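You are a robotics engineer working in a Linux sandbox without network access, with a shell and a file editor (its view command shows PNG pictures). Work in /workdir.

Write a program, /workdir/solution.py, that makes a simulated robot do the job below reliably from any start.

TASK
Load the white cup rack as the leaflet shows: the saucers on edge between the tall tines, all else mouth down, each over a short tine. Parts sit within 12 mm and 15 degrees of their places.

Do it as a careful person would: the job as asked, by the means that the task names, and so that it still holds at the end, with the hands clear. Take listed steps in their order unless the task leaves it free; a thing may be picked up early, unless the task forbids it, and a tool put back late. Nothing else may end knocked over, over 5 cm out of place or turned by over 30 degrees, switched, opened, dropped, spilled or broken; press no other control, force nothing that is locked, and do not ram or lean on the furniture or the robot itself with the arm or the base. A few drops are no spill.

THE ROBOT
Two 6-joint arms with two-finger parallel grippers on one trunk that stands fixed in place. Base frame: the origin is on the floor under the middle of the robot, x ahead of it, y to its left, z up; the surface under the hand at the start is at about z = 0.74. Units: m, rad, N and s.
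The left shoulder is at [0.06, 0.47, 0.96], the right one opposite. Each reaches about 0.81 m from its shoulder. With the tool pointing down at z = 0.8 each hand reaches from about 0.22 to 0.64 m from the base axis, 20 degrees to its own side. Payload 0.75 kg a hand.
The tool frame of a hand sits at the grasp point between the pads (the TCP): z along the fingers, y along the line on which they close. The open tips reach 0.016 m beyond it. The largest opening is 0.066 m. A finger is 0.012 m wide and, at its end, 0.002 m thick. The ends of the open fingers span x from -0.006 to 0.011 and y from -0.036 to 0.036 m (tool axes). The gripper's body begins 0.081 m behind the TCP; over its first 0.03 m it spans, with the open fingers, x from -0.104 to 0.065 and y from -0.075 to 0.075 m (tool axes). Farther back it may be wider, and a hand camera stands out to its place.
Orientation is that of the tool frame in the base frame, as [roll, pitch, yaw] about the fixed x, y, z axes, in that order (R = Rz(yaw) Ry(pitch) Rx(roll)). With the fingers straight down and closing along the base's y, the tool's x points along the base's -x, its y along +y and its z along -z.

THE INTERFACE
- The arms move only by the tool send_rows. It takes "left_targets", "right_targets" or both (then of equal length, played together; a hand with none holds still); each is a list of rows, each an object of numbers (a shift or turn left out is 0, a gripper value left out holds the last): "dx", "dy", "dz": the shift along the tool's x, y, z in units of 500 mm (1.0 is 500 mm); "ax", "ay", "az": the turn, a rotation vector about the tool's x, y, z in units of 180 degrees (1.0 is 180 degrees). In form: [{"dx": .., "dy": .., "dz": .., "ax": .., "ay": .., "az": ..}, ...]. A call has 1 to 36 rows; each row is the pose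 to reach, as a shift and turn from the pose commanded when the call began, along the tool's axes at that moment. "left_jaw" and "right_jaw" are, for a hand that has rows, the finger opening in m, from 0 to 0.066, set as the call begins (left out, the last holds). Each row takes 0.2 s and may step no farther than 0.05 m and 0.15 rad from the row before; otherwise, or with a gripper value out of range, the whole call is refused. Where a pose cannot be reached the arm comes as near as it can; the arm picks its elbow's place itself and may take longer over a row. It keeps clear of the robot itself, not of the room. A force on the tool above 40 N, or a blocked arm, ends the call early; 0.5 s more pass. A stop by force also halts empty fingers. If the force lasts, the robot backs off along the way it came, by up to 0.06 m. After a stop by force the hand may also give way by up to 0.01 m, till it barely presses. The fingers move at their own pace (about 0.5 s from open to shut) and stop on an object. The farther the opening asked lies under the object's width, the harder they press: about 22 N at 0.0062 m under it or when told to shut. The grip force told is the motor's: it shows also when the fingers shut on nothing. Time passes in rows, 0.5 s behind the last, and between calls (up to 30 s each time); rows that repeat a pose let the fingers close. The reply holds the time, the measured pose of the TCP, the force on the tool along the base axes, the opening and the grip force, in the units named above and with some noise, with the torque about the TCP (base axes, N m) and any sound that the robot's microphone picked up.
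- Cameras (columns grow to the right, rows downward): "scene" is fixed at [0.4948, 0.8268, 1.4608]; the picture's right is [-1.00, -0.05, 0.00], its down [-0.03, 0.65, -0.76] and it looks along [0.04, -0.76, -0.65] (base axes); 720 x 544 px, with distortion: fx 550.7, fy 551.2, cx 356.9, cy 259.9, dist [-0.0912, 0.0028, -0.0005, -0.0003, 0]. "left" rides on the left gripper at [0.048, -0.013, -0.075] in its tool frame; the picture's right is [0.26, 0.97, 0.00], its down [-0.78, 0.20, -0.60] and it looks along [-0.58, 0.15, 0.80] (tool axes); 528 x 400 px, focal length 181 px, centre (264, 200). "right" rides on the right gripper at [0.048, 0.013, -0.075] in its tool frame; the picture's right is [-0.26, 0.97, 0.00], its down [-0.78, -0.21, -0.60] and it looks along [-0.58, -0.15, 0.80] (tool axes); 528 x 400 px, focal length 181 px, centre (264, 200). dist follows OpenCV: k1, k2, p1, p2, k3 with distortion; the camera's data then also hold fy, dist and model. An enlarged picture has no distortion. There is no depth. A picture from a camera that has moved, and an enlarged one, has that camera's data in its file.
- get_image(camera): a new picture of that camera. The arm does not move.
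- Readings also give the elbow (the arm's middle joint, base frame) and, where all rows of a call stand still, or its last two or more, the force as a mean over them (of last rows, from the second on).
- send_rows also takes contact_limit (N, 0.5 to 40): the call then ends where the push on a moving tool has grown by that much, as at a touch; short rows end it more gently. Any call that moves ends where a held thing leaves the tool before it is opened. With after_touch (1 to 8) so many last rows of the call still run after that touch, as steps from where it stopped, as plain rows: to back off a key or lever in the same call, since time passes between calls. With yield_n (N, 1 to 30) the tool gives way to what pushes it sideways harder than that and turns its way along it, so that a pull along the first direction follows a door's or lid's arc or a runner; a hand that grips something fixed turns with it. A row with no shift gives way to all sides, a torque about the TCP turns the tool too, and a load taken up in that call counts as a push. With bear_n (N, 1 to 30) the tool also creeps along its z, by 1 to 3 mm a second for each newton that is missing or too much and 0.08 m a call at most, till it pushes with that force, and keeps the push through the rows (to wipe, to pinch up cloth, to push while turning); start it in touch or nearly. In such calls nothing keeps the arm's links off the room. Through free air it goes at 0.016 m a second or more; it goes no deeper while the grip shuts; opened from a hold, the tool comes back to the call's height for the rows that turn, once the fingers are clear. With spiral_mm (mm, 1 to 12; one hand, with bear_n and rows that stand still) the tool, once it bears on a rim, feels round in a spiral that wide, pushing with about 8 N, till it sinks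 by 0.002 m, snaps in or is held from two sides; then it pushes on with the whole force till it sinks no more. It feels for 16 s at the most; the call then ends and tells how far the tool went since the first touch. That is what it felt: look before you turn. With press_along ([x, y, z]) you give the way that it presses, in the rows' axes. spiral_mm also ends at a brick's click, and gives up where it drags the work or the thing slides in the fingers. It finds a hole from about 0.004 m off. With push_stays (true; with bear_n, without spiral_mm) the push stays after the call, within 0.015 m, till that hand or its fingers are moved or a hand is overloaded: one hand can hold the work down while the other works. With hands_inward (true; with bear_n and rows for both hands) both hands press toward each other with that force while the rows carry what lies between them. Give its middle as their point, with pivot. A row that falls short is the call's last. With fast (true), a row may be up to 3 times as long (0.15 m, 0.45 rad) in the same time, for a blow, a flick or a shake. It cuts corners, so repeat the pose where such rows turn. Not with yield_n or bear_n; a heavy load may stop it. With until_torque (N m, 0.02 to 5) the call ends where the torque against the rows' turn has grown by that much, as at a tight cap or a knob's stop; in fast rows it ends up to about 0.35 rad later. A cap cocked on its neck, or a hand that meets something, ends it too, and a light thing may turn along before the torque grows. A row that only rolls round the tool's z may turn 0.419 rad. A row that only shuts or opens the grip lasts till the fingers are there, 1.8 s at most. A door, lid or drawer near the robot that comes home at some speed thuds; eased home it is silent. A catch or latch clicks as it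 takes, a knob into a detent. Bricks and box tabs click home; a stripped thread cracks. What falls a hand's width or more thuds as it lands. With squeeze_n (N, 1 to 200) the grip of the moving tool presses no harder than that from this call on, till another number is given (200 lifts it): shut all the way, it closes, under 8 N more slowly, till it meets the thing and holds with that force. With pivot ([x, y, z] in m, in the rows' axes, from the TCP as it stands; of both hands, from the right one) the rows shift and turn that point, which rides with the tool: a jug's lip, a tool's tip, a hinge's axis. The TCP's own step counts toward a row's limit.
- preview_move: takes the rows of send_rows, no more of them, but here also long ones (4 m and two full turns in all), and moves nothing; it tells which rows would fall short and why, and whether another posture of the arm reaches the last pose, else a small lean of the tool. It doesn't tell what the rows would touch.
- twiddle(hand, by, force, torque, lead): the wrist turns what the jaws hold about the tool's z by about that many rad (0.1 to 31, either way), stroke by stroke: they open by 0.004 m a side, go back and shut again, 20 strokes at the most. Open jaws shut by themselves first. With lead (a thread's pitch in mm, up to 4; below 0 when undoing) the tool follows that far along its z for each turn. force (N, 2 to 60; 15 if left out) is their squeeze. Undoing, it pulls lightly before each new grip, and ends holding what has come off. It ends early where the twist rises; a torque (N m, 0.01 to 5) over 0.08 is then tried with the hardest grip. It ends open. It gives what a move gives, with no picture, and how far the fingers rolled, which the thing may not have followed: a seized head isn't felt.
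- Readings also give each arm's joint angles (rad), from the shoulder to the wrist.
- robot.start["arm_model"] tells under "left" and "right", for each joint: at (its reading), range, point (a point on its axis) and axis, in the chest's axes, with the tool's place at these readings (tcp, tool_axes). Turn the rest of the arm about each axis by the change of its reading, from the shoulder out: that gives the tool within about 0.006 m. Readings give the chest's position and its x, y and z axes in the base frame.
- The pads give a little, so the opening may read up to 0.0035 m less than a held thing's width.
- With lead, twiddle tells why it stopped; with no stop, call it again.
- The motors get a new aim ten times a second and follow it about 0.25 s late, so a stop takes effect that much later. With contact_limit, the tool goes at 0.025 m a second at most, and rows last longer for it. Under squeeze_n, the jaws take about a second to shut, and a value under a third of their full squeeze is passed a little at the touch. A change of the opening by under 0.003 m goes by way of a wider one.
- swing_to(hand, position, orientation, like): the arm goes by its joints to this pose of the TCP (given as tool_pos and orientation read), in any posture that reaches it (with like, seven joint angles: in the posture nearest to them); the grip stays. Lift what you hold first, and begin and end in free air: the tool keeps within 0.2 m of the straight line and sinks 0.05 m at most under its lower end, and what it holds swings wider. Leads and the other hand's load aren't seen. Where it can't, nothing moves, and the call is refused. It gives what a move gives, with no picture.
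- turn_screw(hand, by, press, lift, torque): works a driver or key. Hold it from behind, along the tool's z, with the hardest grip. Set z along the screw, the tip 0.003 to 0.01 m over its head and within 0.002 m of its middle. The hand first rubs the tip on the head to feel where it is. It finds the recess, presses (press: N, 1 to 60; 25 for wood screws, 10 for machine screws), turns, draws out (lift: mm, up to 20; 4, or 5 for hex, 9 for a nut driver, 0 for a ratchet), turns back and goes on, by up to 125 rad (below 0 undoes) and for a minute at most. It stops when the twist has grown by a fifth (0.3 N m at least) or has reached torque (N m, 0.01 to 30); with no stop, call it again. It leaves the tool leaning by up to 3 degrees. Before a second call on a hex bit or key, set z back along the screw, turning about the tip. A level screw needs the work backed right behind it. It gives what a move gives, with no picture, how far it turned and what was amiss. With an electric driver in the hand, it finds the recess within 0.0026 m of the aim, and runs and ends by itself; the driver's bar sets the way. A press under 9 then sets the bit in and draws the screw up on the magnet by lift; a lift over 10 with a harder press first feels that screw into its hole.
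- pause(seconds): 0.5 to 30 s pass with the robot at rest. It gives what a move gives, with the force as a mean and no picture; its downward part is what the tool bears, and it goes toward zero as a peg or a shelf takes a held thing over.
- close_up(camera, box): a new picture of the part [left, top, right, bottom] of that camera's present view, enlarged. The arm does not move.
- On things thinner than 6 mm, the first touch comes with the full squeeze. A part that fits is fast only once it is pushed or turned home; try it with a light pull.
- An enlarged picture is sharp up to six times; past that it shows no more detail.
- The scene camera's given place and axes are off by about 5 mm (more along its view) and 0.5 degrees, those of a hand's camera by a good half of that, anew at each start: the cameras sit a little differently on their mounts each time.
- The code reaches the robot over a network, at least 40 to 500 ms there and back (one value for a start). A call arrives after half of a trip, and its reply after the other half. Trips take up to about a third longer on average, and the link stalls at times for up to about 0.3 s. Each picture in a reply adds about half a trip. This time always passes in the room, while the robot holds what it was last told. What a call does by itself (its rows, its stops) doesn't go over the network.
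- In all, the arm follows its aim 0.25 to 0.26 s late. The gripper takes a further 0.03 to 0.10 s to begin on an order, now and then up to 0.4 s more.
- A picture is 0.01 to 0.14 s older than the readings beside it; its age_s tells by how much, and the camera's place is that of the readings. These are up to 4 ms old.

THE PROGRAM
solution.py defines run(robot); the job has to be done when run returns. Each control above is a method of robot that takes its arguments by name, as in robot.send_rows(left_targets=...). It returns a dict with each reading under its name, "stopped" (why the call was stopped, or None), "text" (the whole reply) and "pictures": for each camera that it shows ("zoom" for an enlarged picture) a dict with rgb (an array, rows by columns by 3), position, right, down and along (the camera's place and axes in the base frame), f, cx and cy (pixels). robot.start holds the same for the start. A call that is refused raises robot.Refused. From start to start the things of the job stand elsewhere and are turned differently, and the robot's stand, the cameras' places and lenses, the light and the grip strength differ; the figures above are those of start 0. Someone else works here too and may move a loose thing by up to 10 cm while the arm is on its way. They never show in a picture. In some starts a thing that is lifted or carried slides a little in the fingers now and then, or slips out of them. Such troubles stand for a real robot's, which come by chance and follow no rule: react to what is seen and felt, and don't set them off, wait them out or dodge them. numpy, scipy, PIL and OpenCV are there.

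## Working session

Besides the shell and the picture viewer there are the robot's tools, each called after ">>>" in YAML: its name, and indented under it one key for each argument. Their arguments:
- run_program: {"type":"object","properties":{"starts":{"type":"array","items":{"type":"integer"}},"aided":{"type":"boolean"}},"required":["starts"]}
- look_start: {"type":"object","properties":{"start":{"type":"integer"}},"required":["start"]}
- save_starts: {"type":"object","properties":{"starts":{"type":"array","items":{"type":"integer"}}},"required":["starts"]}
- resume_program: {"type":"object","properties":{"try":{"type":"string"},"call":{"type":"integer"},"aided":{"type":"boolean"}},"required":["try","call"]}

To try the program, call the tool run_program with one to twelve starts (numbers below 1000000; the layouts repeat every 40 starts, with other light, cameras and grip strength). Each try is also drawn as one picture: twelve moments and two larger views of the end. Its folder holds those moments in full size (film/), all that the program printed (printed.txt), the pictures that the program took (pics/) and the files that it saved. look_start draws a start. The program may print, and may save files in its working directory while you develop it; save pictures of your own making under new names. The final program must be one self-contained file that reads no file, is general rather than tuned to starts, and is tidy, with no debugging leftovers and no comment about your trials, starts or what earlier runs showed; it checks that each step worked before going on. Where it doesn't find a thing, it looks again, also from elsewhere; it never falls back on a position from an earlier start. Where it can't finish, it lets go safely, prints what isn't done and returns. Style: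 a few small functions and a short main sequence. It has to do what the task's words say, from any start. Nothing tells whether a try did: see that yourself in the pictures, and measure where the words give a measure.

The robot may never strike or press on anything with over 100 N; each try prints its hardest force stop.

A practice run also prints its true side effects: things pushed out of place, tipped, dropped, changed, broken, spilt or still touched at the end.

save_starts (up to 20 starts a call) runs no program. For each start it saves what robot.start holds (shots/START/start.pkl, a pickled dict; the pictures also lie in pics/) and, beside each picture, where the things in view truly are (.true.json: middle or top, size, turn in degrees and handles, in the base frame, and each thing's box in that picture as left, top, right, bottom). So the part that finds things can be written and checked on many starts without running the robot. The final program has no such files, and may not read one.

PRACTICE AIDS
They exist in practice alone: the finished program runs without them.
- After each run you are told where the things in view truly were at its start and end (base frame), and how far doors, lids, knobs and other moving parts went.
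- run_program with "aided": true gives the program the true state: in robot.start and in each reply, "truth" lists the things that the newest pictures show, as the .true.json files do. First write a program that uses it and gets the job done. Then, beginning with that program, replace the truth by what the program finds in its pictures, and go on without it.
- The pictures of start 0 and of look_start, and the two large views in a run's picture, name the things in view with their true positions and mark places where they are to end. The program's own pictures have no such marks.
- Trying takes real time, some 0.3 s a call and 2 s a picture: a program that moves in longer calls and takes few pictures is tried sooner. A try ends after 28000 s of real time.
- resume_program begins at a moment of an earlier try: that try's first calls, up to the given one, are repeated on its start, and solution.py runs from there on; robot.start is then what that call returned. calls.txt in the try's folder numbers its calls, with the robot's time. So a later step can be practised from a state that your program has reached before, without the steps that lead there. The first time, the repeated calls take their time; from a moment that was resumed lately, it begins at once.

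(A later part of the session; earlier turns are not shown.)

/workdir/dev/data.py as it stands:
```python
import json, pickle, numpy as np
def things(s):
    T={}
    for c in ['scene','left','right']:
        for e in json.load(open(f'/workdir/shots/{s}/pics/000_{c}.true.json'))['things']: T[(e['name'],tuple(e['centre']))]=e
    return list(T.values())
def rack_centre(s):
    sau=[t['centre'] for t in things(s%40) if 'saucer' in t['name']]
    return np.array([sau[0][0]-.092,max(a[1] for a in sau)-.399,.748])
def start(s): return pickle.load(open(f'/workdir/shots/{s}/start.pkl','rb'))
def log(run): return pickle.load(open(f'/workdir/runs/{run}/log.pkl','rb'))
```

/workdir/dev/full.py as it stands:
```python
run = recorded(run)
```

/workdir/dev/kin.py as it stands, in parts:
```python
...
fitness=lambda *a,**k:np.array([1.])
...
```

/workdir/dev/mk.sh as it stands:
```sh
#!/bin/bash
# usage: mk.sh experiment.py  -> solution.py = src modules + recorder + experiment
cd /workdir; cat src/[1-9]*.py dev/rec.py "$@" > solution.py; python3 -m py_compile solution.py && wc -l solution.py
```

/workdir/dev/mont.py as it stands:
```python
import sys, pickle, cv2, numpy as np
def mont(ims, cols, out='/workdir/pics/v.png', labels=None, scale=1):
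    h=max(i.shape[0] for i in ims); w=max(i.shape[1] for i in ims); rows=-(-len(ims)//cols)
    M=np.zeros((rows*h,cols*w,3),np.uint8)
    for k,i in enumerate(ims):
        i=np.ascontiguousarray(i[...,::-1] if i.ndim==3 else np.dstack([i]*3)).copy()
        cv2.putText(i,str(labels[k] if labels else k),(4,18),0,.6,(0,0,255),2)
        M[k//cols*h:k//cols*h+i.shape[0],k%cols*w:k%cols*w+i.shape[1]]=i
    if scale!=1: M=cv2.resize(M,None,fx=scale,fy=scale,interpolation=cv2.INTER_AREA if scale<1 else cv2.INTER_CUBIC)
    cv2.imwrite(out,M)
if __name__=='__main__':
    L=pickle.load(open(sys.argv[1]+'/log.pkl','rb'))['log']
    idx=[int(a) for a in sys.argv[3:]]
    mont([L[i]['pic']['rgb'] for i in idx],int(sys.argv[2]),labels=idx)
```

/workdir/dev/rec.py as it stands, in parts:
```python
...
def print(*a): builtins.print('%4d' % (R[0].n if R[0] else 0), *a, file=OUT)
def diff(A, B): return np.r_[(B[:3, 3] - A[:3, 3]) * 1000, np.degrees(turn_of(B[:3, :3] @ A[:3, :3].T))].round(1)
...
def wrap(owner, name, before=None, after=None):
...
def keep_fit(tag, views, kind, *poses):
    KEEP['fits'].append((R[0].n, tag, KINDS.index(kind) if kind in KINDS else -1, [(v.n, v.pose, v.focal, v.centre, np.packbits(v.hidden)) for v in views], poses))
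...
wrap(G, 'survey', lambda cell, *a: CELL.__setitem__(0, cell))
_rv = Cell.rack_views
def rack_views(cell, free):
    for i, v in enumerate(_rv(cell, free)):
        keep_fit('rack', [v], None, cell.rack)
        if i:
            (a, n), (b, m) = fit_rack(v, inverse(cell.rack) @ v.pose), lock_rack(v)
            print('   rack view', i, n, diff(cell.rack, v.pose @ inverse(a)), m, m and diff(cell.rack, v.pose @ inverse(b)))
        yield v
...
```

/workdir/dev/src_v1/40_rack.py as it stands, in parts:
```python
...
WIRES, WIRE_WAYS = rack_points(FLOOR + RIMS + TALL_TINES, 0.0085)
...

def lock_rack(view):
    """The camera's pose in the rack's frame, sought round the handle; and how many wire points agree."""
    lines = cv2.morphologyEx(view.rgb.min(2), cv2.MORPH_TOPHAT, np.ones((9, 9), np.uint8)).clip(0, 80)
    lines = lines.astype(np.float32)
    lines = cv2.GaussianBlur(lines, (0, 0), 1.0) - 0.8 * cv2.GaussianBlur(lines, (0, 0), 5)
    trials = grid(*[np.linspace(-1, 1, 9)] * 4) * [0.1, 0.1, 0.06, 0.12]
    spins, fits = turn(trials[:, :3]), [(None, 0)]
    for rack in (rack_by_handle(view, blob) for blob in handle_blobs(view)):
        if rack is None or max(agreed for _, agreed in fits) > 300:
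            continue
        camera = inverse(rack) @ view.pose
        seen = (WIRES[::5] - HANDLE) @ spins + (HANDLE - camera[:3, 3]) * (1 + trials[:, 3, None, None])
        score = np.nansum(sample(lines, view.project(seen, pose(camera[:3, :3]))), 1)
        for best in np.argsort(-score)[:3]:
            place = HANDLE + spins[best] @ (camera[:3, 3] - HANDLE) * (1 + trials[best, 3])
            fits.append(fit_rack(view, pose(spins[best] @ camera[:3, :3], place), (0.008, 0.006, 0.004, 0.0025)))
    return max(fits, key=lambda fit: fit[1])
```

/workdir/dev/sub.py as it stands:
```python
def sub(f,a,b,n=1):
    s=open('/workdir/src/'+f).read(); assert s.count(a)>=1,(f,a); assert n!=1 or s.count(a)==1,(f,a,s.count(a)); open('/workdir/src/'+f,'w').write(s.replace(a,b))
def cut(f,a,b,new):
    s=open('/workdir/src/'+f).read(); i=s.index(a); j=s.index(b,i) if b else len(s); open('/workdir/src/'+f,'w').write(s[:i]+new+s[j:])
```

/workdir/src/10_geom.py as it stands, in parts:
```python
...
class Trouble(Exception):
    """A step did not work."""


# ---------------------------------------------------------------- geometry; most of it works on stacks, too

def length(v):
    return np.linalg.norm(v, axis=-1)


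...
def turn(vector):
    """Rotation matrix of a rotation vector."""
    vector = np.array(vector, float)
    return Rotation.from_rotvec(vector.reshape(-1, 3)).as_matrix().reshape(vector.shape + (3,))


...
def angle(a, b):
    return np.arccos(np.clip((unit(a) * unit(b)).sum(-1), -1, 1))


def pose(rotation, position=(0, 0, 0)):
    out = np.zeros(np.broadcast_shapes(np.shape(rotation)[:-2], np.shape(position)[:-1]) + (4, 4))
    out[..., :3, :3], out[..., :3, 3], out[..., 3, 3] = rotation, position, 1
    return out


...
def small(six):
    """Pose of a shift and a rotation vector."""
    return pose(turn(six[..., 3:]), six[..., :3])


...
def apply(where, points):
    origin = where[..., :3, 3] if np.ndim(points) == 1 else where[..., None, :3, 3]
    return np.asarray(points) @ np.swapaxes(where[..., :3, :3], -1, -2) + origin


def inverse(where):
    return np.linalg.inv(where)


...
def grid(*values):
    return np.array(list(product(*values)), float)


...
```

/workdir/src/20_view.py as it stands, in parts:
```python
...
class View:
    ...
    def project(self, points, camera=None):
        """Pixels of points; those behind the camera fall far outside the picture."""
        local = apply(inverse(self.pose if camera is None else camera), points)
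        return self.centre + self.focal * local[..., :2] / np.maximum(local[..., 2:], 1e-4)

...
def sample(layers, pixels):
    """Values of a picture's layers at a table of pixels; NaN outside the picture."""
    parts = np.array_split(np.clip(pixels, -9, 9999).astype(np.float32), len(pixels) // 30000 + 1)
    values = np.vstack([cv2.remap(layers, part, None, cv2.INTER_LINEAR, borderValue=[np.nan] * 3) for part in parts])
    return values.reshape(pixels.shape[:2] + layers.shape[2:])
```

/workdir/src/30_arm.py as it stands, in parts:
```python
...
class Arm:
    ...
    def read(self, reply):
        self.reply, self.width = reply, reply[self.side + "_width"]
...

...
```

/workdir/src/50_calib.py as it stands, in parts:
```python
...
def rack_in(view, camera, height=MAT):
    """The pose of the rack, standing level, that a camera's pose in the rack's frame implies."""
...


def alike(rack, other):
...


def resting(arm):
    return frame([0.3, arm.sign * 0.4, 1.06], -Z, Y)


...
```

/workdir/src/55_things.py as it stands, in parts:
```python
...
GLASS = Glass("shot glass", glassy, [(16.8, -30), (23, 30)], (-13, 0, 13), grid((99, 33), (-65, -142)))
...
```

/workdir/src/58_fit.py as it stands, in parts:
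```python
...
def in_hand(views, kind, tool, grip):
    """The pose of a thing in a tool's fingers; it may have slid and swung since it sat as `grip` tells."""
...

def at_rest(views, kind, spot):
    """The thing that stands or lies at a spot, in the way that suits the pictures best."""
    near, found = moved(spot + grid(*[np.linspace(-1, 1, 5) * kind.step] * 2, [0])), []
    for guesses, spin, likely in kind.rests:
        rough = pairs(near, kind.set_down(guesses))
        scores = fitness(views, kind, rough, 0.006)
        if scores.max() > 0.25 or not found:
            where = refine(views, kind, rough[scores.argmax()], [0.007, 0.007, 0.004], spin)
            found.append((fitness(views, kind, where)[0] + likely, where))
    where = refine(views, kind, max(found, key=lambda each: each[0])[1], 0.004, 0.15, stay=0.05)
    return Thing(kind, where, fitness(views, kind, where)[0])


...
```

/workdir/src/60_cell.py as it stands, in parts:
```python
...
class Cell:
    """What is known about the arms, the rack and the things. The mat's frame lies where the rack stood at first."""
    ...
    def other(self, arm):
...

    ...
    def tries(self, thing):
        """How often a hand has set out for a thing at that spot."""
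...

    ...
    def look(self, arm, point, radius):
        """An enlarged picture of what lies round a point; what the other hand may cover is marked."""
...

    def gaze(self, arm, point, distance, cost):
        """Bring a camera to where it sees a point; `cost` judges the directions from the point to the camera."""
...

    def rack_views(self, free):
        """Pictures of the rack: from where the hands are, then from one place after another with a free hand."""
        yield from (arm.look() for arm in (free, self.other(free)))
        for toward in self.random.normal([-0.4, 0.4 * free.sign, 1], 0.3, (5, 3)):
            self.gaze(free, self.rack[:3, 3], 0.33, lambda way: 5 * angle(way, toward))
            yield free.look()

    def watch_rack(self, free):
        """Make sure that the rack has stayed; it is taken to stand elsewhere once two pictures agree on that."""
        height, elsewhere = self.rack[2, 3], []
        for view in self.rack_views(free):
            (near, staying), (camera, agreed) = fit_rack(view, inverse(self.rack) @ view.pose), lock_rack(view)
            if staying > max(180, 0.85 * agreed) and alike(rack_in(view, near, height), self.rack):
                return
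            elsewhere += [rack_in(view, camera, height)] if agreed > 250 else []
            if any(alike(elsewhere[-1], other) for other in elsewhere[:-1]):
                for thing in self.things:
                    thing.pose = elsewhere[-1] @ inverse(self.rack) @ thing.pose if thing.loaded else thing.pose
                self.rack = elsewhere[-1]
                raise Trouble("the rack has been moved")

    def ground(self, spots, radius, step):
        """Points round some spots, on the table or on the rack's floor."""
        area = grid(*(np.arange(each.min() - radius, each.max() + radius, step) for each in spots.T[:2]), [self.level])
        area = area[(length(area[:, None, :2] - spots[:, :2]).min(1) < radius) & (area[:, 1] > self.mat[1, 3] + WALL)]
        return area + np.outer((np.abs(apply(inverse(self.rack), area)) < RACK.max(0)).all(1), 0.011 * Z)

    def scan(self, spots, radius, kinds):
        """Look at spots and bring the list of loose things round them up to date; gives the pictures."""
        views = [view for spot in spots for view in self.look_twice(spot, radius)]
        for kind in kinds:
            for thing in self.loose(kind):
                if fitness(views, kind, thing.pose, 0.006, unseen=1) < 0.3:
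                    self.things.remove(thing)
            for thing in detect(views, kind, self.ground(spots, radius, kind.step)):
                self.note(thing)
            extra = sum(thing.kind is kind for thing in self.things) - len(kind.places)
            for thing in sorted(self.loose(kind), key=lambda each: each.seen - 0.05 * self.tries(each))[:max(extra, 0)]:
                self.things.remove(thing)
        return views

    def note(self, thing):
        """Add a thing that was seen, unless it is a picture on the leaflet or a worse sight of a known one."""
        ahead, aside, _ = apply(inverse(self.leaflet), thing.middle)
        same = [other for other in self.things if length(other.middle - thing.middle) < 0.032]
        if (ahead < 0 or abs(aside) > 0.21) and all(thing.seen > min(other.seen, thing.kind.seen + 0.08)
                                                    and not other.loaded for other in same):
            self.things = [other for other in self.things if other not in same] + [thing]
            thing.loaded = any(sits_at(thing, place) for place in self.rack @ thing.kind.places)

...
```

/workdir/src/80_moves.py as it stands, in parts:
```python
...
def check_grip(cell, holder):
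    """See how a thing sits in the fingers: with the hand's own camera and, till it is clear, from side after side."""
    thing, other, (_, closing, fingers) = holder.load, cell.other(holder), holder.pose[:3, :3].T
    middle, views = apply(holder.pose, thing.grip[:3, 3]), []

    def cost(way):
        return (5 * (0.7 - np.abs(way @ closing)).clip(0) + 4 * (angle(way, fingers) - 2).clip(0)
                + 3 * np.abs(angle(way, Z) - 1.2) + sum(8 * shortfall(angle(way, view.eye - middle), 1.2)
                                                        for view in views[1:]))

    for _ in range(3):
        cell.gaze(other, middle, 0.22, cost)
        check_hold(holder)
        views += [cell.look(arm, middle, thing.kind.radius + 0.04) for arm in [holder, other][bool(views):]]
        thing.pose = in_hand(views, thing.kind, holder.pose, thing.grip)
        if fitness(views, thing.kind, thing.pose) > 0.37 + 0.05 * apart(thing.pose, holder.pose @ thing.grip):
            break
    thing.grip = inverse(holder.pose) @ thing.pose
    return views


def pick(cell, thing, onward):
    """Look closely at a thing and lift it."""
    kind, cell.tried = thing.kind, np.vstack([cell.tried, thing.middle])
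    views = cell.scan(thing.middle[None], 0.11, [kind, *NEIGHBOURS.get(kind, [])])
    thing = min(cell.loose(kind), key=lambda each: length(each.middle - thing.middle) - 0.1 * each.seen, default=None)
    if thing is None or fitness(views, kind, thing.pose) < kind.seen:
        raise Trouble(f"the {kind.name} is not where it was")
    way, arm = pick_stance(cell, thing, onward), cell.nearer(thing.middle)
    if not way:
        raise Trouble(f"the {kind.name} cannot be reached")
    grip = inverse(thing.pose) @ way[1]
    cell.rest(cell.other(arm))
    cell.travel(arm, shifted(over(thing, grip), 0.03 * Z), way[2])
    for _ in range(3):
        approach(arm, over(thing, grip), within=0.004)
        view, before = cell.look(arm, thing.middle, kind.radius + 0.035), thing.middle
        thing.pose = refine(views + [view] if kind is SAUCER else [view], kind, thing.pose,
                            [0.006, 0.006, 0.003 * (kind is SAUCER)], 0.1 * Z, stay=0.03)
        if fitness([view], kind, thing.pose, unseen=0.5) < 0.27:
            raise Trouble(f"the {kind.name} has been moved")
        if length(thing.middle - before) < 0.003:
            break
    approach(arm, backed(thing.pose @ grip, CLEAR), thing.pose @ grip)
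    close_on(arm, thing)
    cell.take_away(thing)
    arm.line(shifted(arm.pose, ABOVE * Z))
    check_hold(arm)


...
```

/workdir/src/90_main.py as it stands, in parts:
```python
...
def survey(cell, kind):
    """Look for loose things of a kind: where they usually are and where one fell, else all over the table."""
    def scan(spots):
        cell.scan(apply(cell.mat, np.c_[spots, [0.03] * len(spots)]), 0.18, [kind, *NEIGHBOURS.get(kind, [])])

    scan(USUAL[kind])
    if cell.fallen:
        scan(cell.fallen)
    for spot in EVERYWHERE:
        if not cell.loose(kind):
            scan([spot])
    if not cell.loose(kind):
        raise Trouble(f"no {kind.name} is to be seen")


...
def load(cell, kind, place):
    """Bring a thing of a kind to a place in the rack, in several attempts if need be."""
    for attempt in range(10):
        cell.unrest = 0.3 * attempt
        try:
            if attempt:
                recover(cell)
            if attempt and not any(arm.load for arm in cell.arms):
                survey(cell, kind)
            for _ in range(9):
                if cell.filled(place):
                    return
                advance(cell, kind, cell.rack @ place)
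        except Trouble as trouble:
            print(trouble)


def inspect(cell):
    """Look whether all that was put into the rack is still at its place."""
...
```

```bash
cd /workdir && cat dev/kin.py; echo -----; cat dev/sumr.py; echo ----; cat dev/lib.py
```

```text
"""kinematic dry run of the planner: python3 kin.py starts..."""
import sys,time,traceback
exec(open('/workdir/dev/lib.py').read())
N=dict(rows=0,calls=0)
def send(self,poses,jaw=None):
    N['rows']+=len(poses); N['calls']+=1
    self.reading=self.aim.copy()
    if jaw is not None: self.width=jaw if jaw>0 else (.0045 if CUR[0] is SAUCER else 2*CUR[0].radius-.005)
Arm.send=send; Arm.lead=lambda self,q:q.copy(); Arm.settle=lambda *a,**k:True; Arm.confirm_aim=lambda s:None; in_hand=lambda v,k,T,g:T@g; Beaker.well_held=Saucer.well_held=lambda *a:True
Cell.look=lambda *a:type('V',(),dict(pose=a[1].pose@a[1].mount,eye=(a[1].pose@a[1].mount)[:3,3],without=lambda p:None)); Cell.watch_rack=lambda *a:None
refine=lambda views,kind,g,*a,**k:g
fitness=lambda *a,**k:np.array([1.])
detect=lambda *a:[]
LEAF={0:(.25,-.0435,-12),2:(.273,0,14),5:(.266,-.025,3),9:(.269,.095,-2),13:(.279,.131,-20),24:(.277,.016,6),26:(.256,0,1),27:(.273,-.01,10),31:(.2615,.068,13),32:(.258,-.062,0),38:(.227,.071,5)}
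CUR=[None]; TXT=[]; FARS=pickle.load(open('/workdir/dev/far.pkl','rb'))
def phi(kind,g):
    z=g[:3,2]; return '%d/%d'%(np.degrees(angle(z,-Z)),1000*apply(g,PAD)[2]) if kind is not SAUCER else '%d'%np.degrees(angle(z*[1,1,0],-apply(g,PAD)*[1,1,0]))
def wrap(name,f):
    g=globals()[name]
    def h(*a,**k):
        r=g(*a,**k); f(r,*a); return r
    globals()[name]=h
def on_close(r,arm,thing): TXT.append('%s%s@%d e%.2f'%(arm.side[0],phi(thing.kind,inverse(thing.grip)),np.degrees(angle(arm.pose[:3,2],-Z)),arm.joints[2]))
wrap('close_on',on_close)
LAST=[None]
def on_st(r,arm,room,where,grips,costs,opening,*a):
    if r: LAST[0]=(r[0][0],1000*room(arm.points(arm.solve(r[0][1]),opening)),np.degrees(angle(r[0][1][:3,2],-Z)))
wrap('stances',on_st)
PICK=[None]
wrap('pick_stance',lambda r,*a:PICK.__setitem__(0,r))
wrap('pick',lambda r,*a:TXT.append('(c%.1f w%d)'%(PICK[0][0],1000*PICK[0][2])))
wrap('meeting',lambda r,*a:r is None and TXT.append('NOMEET%s'%a[-1]))
wrap('put',lambda r,*a:TXT.append('put(c%.1f f%d t%d e%.2f)'%(*LAST[0],a[1].joints[2])))
def dry(s,kinds=KINDS):
    global calibrate,find_leaflet
    rack=moved(data.rack_centre(s)+[.002,0,0]); st=data.start(s); rng=np.random.default_rng(s)
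    calibrate=lambda arms:(rack,[]); l=LEAF.get(s,(.3,.05,0)); find_leaflet=lambda *a:rack@pose(turn(np.radians(l[2])*Z),[l[0],l[1],-.008])
    arms=both_arms(Fake(st))
    for a in arms: a.swing(a.solve(resting(a)))
    cell=Cell(arms)
    for t in data.things(s):
        if t['name']=='cup rack': continue
        k=KINDS_BY[t['name']]; c=np.array(t['centre'])
        R=turn(np.pi/2*X) if k is SAUCER else np.eye(3) if t['tilt']<30 else turn((rng.normal()*.1+(0 if c[0]-rack[0,3]>.2 else -1.57))*Z)@turn(1.47*Y)
        P=pose(R,c)
        if s in FARS and k is GLASS and length((rack@FARS[s])[:3,3]-c)<.02: P=rack@FARS[s]
        cell.things.append(Thing(k,P,.6))
    t0=time.process_time()
    for kind in KINDS:
        CUR[0]=kind
        for place in kind.places:
            if not cell.loose(kind): continue
            TXT.clear(); t=time.process_time()
            if kind not in kinds:
                th=cell.loose(kind)[0]; th.pose=cell.rack@place; th.loaded=True; continue
            load(cell,kind,place); ok=cell.filled(place); print(s,kind.name[-5:],'ok' if ok else 'FAIL','%.0fs'%(time.process_time()-t),*TXT)
        for a in arms: cell.rest(a)
    inspect(cell); clear_hands(cell)
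    print(s,'cpu %.0f'%(time.process_time()-t0),N); N.update(rows=0,calls=0)
if __name__=='__main__':
    for s in sys.argv[1:]: dry(int(s))
-----
"""events of runs: python3 dev/sumr.py 016 [starts]"""
import sys,glob,re
runs=sorted(glob.glob('/workdir/runs/%s_start*'%sys.argv[1]),key=lambda r:int(r.split('start')[1]))
for r in runs:
    if sys.argv[2:] and r.split('start')[1] not in sys.argv[2:]: continue
    print('---',r.split('/')[-1]); head=''; last=''
    for l in open(r+'/out.txt'):
        l=l.rstrip(); b=l[5:].strip()
        if b.startswith('==== load'): head=re.sub(r'\s+',' ',l); continue
        if b.startswith('check'):
            m=re.search(r'moved \[(.*?)\]',b); v=[float(x) for x in m.group(1).split()]
            e=re.search(r'true-est \[(.*?)\]',b); e=[float(x) for x in e.group(1).split()] if e else [0]
            if max(map(abs,v[:3]))<7 and max(map(abs,e))<6.5: continue
        elif b.startswith(('scan','refined','before closing','closed','handover','put','rack','verified','letting go')): continue
        if b.startswith('MOVED') and 'glass' in b and 'tools at' in b and False: continue
        if head: print(head); head=''
        if b!=last: print(re.sub(r'\s+',' ',l)[:170])
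        last=b
----
import glob, sys, pickle, numpy as np
sys.path.insert(0,'/workdir/dev')
for f in sorted(glob.glob('/workdir/src/[1-9]*.py')): exec(compile(open(f).read(),f,'exec'))
import data
from mont import mont
np.set_printoptions(precision=4, suppress=True, linewidth=200)
def diff(A, B): return np.r_[(B[:3, 3] - A[:3, 3]) * 1000, np.degrees(turn_of(B[:3, :3] @ A[:3, :3].T))].round(1)
class Fake:
    def __init__(s,start): s.start=start
def dots(im,px,col=(255,0,0),r=1):
    for u in px.reshape(-1,2):
        if np.abs(u).max()<5000: cv2.circle(im,tuple(np.round(u).astype(int).tolist()),r,col,-1)
    return im
def pics(run):
    """(index, picture) of a recorded run"""
    D=data.log(run); return D,[(i,list(o['pictures'].values())[0]) for i,(n,k,o) in enumerate(D['log']) if o.get('pictures')]
def arms_of(D):
    A={a.side:a for a in both_arms(Fake(D['start']))}
    for s,a in A.items(): a.offset,a.mount,a.told_mount=D['keep']['cal'][s]
    return A
def views_of(run):
    """D, arms, list of (side, tag, calibrated view)"""
    D=data.log(run); A=arms_of(D); out=[]
    for i,(side,tag) in D['keep']['tags'].items():
        v=View(list(D['log'][i][2]['pictures'].values())[0]); v.pose=A[side].camera(v); out.append((side,tag,v))
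    return D,A,out
def fix_of(D):
    s=[t['centre'] for t in D['start']['truth'] if 'saucer' in t['name']]
    return D['keep']['rack']@inverse(pose(np.eye(3),[s[0][0]-.090,max(t[1] for t in s)-.399,MAT]))
KINDS_BY={'espresso saucer':SAUCER,'espresso cup':CUP,'shot glass':GLASS,'egg cup':EGG_CUP}
def draw(v,kind,P,col=(255,0,255),im=None,hid=True):
    if im is None:
        im=v.rgb.copy()
        if hid: im[v.hidden]=im[v.hidden]//2+np.uint8([0,0,60])
    dots(im,Outline(v,kind.hull[24:] if kind is SAUCER else kind.hull,P[None],.002).pixels,col,1)
    if kind is SAUCER: dots(im,v.project(apply(P,kind.well)),(255,255,0),1)
    return im
def truths(D):
    T={}
    for o in [D['start']]+[o for n,k,o in D['log']]:
        for t in o.get('truth') or []: T.setdefault((t['name'],tuple(np.round(t['centre'],2))),t)
    return list(T.values())
def own_mask(v,arm,w=OPEN):
    T=v.pose@inverse(arm.mount); v.hide([apply(T,f) for f in gripper(w)[:3]])
def picture(run,n):
    calls=[int(l.split()[0]) for l in open('/workdir/runs/%s/calls.txt'%run) if 'get_image' in l or 'close_up' in l]
    F=sorted((f for f in glob.glob('/workdir/runs/%s/pics/*.png'%run) if '/000_' not in f),key=lambda f:int(f.split('/')[-1].split('_')[0]))
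    return cv2.imread(F[calls.index(n)-len(calls)])[...,::-1].copy()
def fit_of(run,D,n,tag=None):
    e=[f for f in D['keep']['fits'] if f[0]==n and tag in (None,f[1])][-1]; views=[]
    for k,P,f,c,h in e[3]:
        v=View.__new__(View); v.rgb=picture(run,k); v.pose=v.told=P; v.focal=f; v.centre=c; v.layers={}; v.n=k
        v.hidden=np.unpackbits(h)[:v.rgb.shape[0]*v.rgb.shape[1]].reshape(v.rgb.shape[:2])>0; views.append(v)
    return views,KINDS[e[2]],e[4]
def trace(run,a,b,side,name):
    D=data.log(run); A=arms_of(D)[side]; fix=D['keep']['fix']; rk=inverse(D['keep']['rack'])
    for n in range(a,b+1):
        nm,k,o=D['log'][n-1]
        if side+'_joint angles' in o: A.read(o)
        T=A.pose; c=[t for t in o.get('truth') or [] if name in t['name']]
        s=''
        if c:
            t=min(c,key=lambda t:length(apply(fix,t['centre'])-T[:3,3])); p=apply(fix,t['centre']); s='thing %s in tool %s tilt %d yaw %d'%((1000*apply(rk,p)).round(1),(1000*apply(inverse(T),p)).round(1),t['tilt'],t['yaw'])
        print(n,nm[:4],'%.1f'%o.get('t',0),'tcp',(1000*apply(rk,T[:3,3])).round(1),'w%.1f'%(1000*A.width),o.get(side+'_force',''),s,{a:b for a,b in k.items() if 'jaw' in a} or '')

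def true_at(D,n,kind,p):
    for k in range(n,max(n-6,0),-1):
        c=[t for t in D['log'][k-1][2].get('truth') or [] if t['name'].endswith(kind.name)]
        if c:
            t=min(c,key=lambda t:length(apply(D['keep']['fix'],t['centre'])-p)); return apply(D['keep']['fix'],t['centre']),t
    return None,None
def cases(runs,kinds,tags):
    """logged fits: (label, D, n, views, kind, poses, arms at that time)"""
    for r in sorted(sum((glob.glob('/workdir/runs/%s'%(a if 'start' in a else a+'_start*')) for a in runs),[])):
        run=r.split('/')[-1]; D=data.log(run); A=arms_of(D)
        for f in D['keep']['fits']:
            if f[1] in tags and KINDS[f[2]] in kinds:
                o=next(D['log'][k][2] for k in range(f[0]-1,0,-1) if 'left_width' in D['log'][k][2])
                for a in A.values(): a.read(o)
                views,kind,poses=fit_of(run,D,f[0],f[1]); yield '%s:%d'%(run.replace('start',''),f[0]),D,f[0],views,kind,poses,A
def state(run,n):
    """the cell as it was at call n of a recorded run"""
    D=data.log(run); k=max(i for i in D['keep']['snap'] if i<=n); S=D['keep']['snap'][k]
    cell=Cell.__new__(Cell); cell.arms=both_arms(Fake(D['start'])); cell.tried=np.zeros((0,3)); cell.unrest=0; cell.random=np.random.default_rng(0)
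    def thing(d): t=Thing.__new__(Thing); vars(t).update(d,kind=KINDS[d['kind']]); return t
    o=next(D['log'][i][2] for i in range(n-1,0,-1) if 'left_width' in D['log'][i][2])
    for a,d,l in zip(cell.arms,S['arms'],S['loads']):
        vars(a).update(d); a.read(o); a.load=l and thing(l)
        f=[f for f in D['keep']['fits'] if k<f[0]<=n and f[1]=='check']
        if a.load and f: a.load.pose=f[-1][4][-1]; a.load.grip=inverse(a.pose)@a.load.pose
    vars(cell).update(S['cell']); cell.mat=getattr(cell,'mat',cell.rack); cell.things=[thing(d) for d in S['things']]
    return D,cell
```

```bash
cd /workdir && export OMP_NUM_THREADS=1 OPENBLAS_NUM_THREADS=1 && python3 dev/sumr.py 023 10 15 | grep -v "rack view\|belief" | awk '{k=$0; sub(/^ *[0-9]+ /,"",k); if (c[k]++<3) print}' | cut -c1-170 | head -90
```

```text
--- 023_start10
 57 ==== load saucer [74.3 12.5 69. ] t 149
 57 CORRUPT [65.8 23.9 0. 0. 0. -9.1]
 85 the rack has been moved
 98 the rack has been moved
 129 ==== load saucer [74.3 57.5 69. ] t 337
 164 ==== load saucer [ 74.3 102.5 69. ] t 410
 196 ==== load saucer [ 74.3 147.5 69. ] t 482
 213 DROPPED from 78 w 0.1 true-est [ 3.5 -2.7 -75.3] tilt true 92 est 89 yaw -178
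 214 the saucer has left the left hand
 254 ==== load espresso cup [-33. 53.5 35. ] t 612
 301 ==== load espresso cup [-33. 141.5 35. ] t 733
 360 ==== load espresso cup [-99. 53.5 35. ] t 901
 463 ==== load espresso cup [-99. 141.5 35. ] t 1204
 529 ==== load shot glass [ 99. -65. 38.] t 1403
 561 MOVED shot glass [ 271. -375. 12.] tilt 84 tools at [970, 138]
 562 MOVED shot glass [ 463. -380. 12.] tilt 84 tools at [1086, 270]
 562 DROPPED from 78 w 0.0 true-est [-81.4 -43.7 -74.1] tilt true 0 est 7 yaw 37
 563 MOVED shot glass [ 481. -370. 12.] tilt 84 tools at [1091, 283]
 563 the shot glass has left the right hand
 644 ==== load shot glass [ 99. -142. 38.] t 1774
 659 DROPPED from 49 w 43.5 true-est [ 0.5 2. -45.2] tilt true 0 est 1 yaw 37
 669 check right w 43.5 moved [36.4 -2.2 22.7 -0.1 0.2 -0.1] phi 60 h 30 off 2.6 fit 0.48 true-est [-0.8 -0.7 2.9](tool) tilt true 128 est 130 yaw 111
 712 ==== load shot glass [ 33. -65. 38.] t 1964
 763 ==== load shot glass [ 33. -142. 38.] t 2094
 824 no shot glass is to be seen
1400 ==== load egg cup [-33. -65. 30.] t 4142
1405 MOVED egg cup [-112. -319. 22.] tilt 0 tools at [783, 176]
1407 the egg cup has been moved
1432 DROPPED from 47 w 0.0 true-est [ 1.6 1.5 -48.4] tilt true 0 est 3 yaw -90
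1433 the egg cup has left the right hand
1530 ==== load egg cup [ -33. -142. 30.] t 4509
1579 ==== load egg cup [-99. -65. 30.] t 4640
1618 ==== load egg cup [ -99. -142. 30.] t 4731
1681 ==== inspect t 4919
1701 ==== load shot glass [ 33. -142. 38.] t 4968
1761 no shot glass is to be seen
2339 ==== inspect t 6980
2359 not done: a place for one shot glass is not filled
2359 end t 7032 cpu 1711 rss 347 wall 6088
--- 023_start15
 57 ==== load saucer [74.3 12.5 69. ] t 142
 57 CORRUPT [ 2.7 -13.7 0. 0. 0. 0.3]
 102 approach missed [-0.2 3.5 12.9] [-1.4 6.7 12. 1.1 -2. 2.4] force [-1.0, 4.7, 15.7] q2 1.15
 102 something is in the right hand's way
 121 approach missed [-1. 4.6 13.9] [-1.6 7.7 13.5 1.9 -2.1 2.5] force [0.7, 6.9, 19.3] q2 1.12
 121 something is in the right hand's way
 144 approach missed [-0.5 2.8 12.1] [-0.8 5.3 12.1 1.6 -1.6 2. ] force [-0.7, 3.8, 16.4] q2 1.10
 144 something is in the right hand's way
 156 the rack has been moved
 180 ==== load saucer [74.3 57.5 69. ] t 382
 193 DROPPED from 44 w 0.0 true-est [ 2.3 -1.8 -40.1] tilt true 88 est 90 yaw -166
 194 the saucer has left the left hand
 217 DROPPED from 36 w 0.0 true-est [ 0.1 -1.3 -34.5] tilt true 88 est 89 yaw -81
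 218 the saucer has left the left hand
 242 DROPPED from 86 w 0.0 true-est [ 2.7 -0.9 -89.8] tilt true 89 est 88 yaw -175
 299 ==== load saucer [ 74.3 102.5 69. ] t 634
 339 ==== load saucer [ 74.3 147.5 69. ] t 706
 380 ==== load espresso cup [-33. 53.5 35. ] t 780
 418 ==== load espresso cup [-33. 141.5 35. ] t 869
 457 check left w 51.2 moved [-7.1 1.5 0.8 -4.3 -8.9 -5.4] phi 173 h -8 off 4.4 fit 0.58 true-est [-1.3 -0.3 -1.6](tool) tilt true 174 est 172 yaw 3
 480 ==== load espresso cup [-99. 53.5 35. ] t 1032
 493 DROPPED from 63 w 0.1 true-est [ 0.8 1.6 -61.5] tilt true 0 est 1 yaw -91
 494 the espresso cup has left the left hand
 517 DROPPED from 51 w 0.3 true-est [ 0.6 2.5 -50.4] tilt true 0 est 3 yaw -90
 518 the espresso cup has left the left hand
 540 MOVED espresso cup [-24. 384. 27.] tilt 0 tools at [11, 821]
 566 ==== load espresso cup [-99. 141.5 35. ] t 1210
 577 MOVED espresso cup [-117. 384. 27.] tilt 0 tools at [10, 800]
 620 ==== load shot glass [ 99. -65. 38.] t 1356
 655 DROPPED from 77 w 0.0 true-est [ -3.7 -2.8 -71.1] tilt true 84 est 85 yaw -62
 656 the shot glass has left the right hand
 727 ==== load shot glass [ 99. -142. 38.] t 1703
 761 ==== load shot glass [ 33. -65. 38.] t 1802
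 818 ==== load shot glass [ 33. -142. 38.] t 1942
 833 MOVED shot glass [ 188. -427. 18.] tilt 68 tools at [1010, 84]
 834 DROPPED from 55 w 0.0 true-est [-36.4 9.3 -58.6] tilt true 68 est 1 yaw -108
 835 the shot glass has left the right hand
 865 MOVED shot glass [ 205. -394. 15.] tilt 75 tools at [992, 85]
 866 MOVED shot glass [ 372. -313. 12.] tilt 84 tools at [1015, 237]
 866 DROPPED from 63 w 0.0 true-est [182.3 113.9 -67.6] tilt true 84 est 70 yaw 167
 867 MOVED shot glass [ 426. -325. 12.] tilt 84 tools at [1056, 279]
 868 MOVED shot glass [ 430. -326. 12.] tilt 84 tools at [1060, 289]
 899 the shot glass is not where it was
 962 no shot glass is to be seen
1022 the shot glass is not where it was
1137 ==== load egg cup [-33. -65. 30.] t 2997
1150 TEXT ['stopped in row 4 (right hand): the held thing left the tool; the commanded pose is now the measured one']
1150 the right arm did not finish a move: stopped in row 4 (right hand): the held thing left the tool; the commanded pose is now the measured one
1153 MOVED egg cup [ -42. -258. 31.] tilt 9 tools at [781, 35]
```

```bash
cd /workdir && export OMP_NUM_THREADS=1 OPENBLAS_NUM_THREADS=1 && cat > /tmp/ed1.py <<'EOF'
exec(open('dev/sub.py').read())
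# 1. note
sub('60_cell.py','''                self.note(thing)
''','''                self.note(thing, views)
''')
cut('60_cell.py','    def note(self, thing):','            self.things = [other for other in self.things if other not in same]','''    def note(self, thing, views):
        """Add a thing that was seen, unless it is a picture on the leaflet or a worse sight of a known one."""
        ahead, aside, _ = apply(inverse(self.leaflet), thing.middle)
        same = [other for other in self.things if length(other.middle - thing.middle) < 0.032]
        if (ahead < 0 or abs(aside) > 0.21) and all(thing.seen > fitness(views, other.kind, other.pose)
                                                    and not other.loaded for other in same):
''')
# 2. reversed glass
sub('58_fit.py','''def at_rest(views, kind, spot):''','''def either_way(views, kind, tool, grip):
    """As `in_hand`, but allowing that a glass was taken the other way round than it seemed to lie."""
    grips = [grip] + [pose(turn(np.pi * Y) @ grip[:3, :3], grip[:3, 3])] * (kind is GLASS)
    ends = np.array([in_hand(views, kind, tool, each) for each in grips])
    return ends[np.argmax(fitness(views, kind, ends) - 0.08 * np.arange(len(ends)))]


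def at_rest(views, kind, spot):''')
sub('80_moves.py','thing.pose = in_hand(views,','thing.pose = either_way(views,')
# 3. rack
sub('40_rack.py','''def lock_rack(view):
    """The camera's pose in the rack's frame, sought round the handle; and how many wire points agree."""
    lines = cv2.morphologyEx(view.rgb.min(2), cv2.MORPH_TOPHAT, np.ones((9, 9), np.uint8)).clip(0, 80)
    lines = lines.astype(np.float32)
    lines = cv2.GaussianBlur(lines, (0, 0), 1.0) - 0.8 * cv2.GaussianBlur(lines, (0, 0), 5)
    trials = grid(*[np.linspace(-1, 1, 9)] * 4) * [0.1, 0.1, 0.06, 0.12]
    spins, fits = turn(trials[:, :3]), [(None, 0)]
''','''def thin_lines(view):
    """A layer that is high on thin bright lines."""
    lines = np.float32(cv2.morphologyEx(view.rgb.min(2), cv2.MORPH_TOPHAT, np.ones((9, 9), np.uint8)).clip(0, 80))
    return (cv2.GaussianBlur(lines, (0, 0), 1.0) - 0.8 * cv2.GaussianBlur(lines, (0, 0), 5)) * ~view.hidden


def lock_rack(view):
    """The camera's pose in the rack's frame, sought round the handle; and how many wire points agree."""
    trials = grid(*[np.linspace(-1, 1, 9)] * 4) * [0.1, 0.1, 0.06, 0.12]
    lines, spins, fits = thin_lines(view), turn(trials[:, :3]), [(None, 0)]
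''')
sub('50_calib.py','''def resting(arm):''','''def stands_at(views, rack):
    """Whether the pictures show the wires best with the rack at this pose, of all poses within one mesh of it."""
    steps = grid(np.linspace(-0.008, 0.008, 9), np.linspace(-0.022, 0.022, 23), *[[0]] * 3, np.linspace(-0.06, 0.06, 9))
    wires = apply(rack @ small(steps), WIRES[::2])
    scores = sum(np.nansum(sample(thin_lines(view), view.project(wires)), 1) for view in views)
    return alike(rack @ small(steps[scores.argmax()]), rack)


def resting(arm):''')
cut('60_cell.py','    def rack_views(self, free):','    def ground(self','''    def watch_rack(self, free):
        """Make sure that the rack has stayed; in doubt, a free hand looks at it from one place after another."""
        views = [arm.look() for arm in self.arms]
        for toward in self.random.normal([-0.4, 0.4 * free.sign, 1], 0.3, (5, 3)):
            if stands_at(views, self.rack):
                return
            self.gaze(free, self.rack[:3, 3], 0.33, lambda way: 5 * angle(way, toward))
            views.append(free.look())
            camera, agreed = lock_rack(views[-1])
            rack = rack_in(views[-1], camera, self.rack[2, 3]) if agreed > 450 else self.rack
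            if not alike(rack, self.rack) and stands_at(views, rack):
                for thing in self.things:
                    thing.pose = rack @ inverse(self.rack) @ thing.pose if thing.loaded else thing.pose
                self.rack = rack
                raise Trouble("the rack has been moved")

''')
# 4. hopeless
sub('10_geom.py','''    """A step did not work."""

''','''    """A step did not work."""


class Hopeless(Trouble):
    """Another attempt would not do better."""

''')
sub('90_main.py','''raise Trouble(f"no {kind.name} is to be seen")''','''raise Hopeless(f"no {kind.name} is to be seen")''')
sub('80_moves.py','''raise Trouble(f"the {kind.name} cannot be reached")''','''raise (Trouble if cell.tries(thing) < 4 else Hopeless)(f"the {kind.name} cannot be reached")''')
sub('90_main.py','''        except Trouble as trouble:
            print(trouble)


def inspect''','''        except Hopeless as trouble:
            return print(trouble)
        except Trouble as trouble:
            print(trouble)


def inspect''')
cut('../dev/rec.py','_rv = Cell.rack_views',None,'''def after_stands(r, m, views, rack):
    keep_fit('rack', views, None, rack)
    if not r or len(views) > 2: print('   rack view', len(views), r, diff(KEEP['rack'], rack))
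wrap(G, 'stands_at', after=after_stands)
''')
EOF
python3 /tmp/ed1.py && cat src/[1-9]*.py | awk 'length>120' && (time python3 dev/kin.py 5) 2>&1 | tail -25
```

```text
5 aucer ok 2s l30@18 e1.22 (c2.4 w22) put(c1.7 f10 t61 e0.97)
5 aucer ok 2s l30@18 e1.17 (c1.4 w22) put(c0.8 f14 t46 e0.95)
5 aucer ok 1s l15@19 e1.14 (c0.7 w22) put(c0.4 f14 t32 e0.80)
5 aucer ok 1s l15@19 e1.03 (c0.7 w22) put(c0.4 f14 t32 e1.06)
5 o cup ok 11s l0/2@0 e1.57 (c3.9 w66) r135/-10@66 e1.22 put(c1.6 f13 t45 e0.96)
5 o cup ok 10s l0/2@0 e1.66 (c5.0 w66) r90/1@44 e1.13 l165/-9@79 e1.41 put(c0.2 f12 t15 e1.50)
5 o cup ok 10s l0/2@0 e1.97 (c4.6 w66) r90/-9@46 e1.12 l180/-9@69 e1.90 put(c0.1 f18 t0 e1.16)
5 o cup ok 9s l0/1@0 e2.07 (c6.1 w66) r89/1@44 e1.13 l165/-9@79 e1.41 put(c1.3 f9 t14 e1.62)
5 glass ok 10s r119/-12@35 e2.15 (c4.9 w66) put(c3.0 f17 t60 e1.05)
5 glass ok 11s r83/15@22 e0.89 (c5.0 w54) l59/-13@77 e1.78 r149/-13@56 e1.01 put(c1.9 f9 t30 e0.78)
5 glass ok 4s r0/0@0 e1.36 (c3.9 w66) l135/-13@66 e1.37 put(c1.7 f11 t45 e0.93)
5 glass ok 5s r29/12@29 e1.02 (c8.4 w66) l89/0@39 e1.22 r165/-12@75 e1.23 put(c0.4 f12 t15 e0.73)
5 g cup ok 8s r0/1@0 e1.74 (c2.3 w66) l149/1@64 e1.86 put(c0.3 f13 t30 e1.11)
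5 g cup ok 9s r0/9@0 e1.37 (c6.5 w66) l89/0@44 e1.01 r180/-7@69 e1.34 put(c1.1 f9 t0 e0.67)
5 g cup ok 7s r0/1@0 e1.58 (c2.5 w66) l165/-8@75 e1.20 put(c0.1 f12 t15 e0.83)
5 g cup ok 9s r0/10@0 e1.98 (c8.2 w66) l90/0@44 e1.01 r180/-7@69 e1.34 put(c2.8 f6 t0 e1.11)
5 cpu 109 {'rows': 5401, 'calls': 428}

real	1m50.162s
user	1m45.917s
sys	0m4.128s
```

```bash
cd /workdir && rm -rf bak/src_024 && cp -r src bak/src_024 && dev/mk.sh dev/full.py && free -m
```

```text
1677 solution.py
               total        used        free      shared  buff/cache   available
Mem:            3987         376        3368          13         485        3611
Swap:              0           0           0
```

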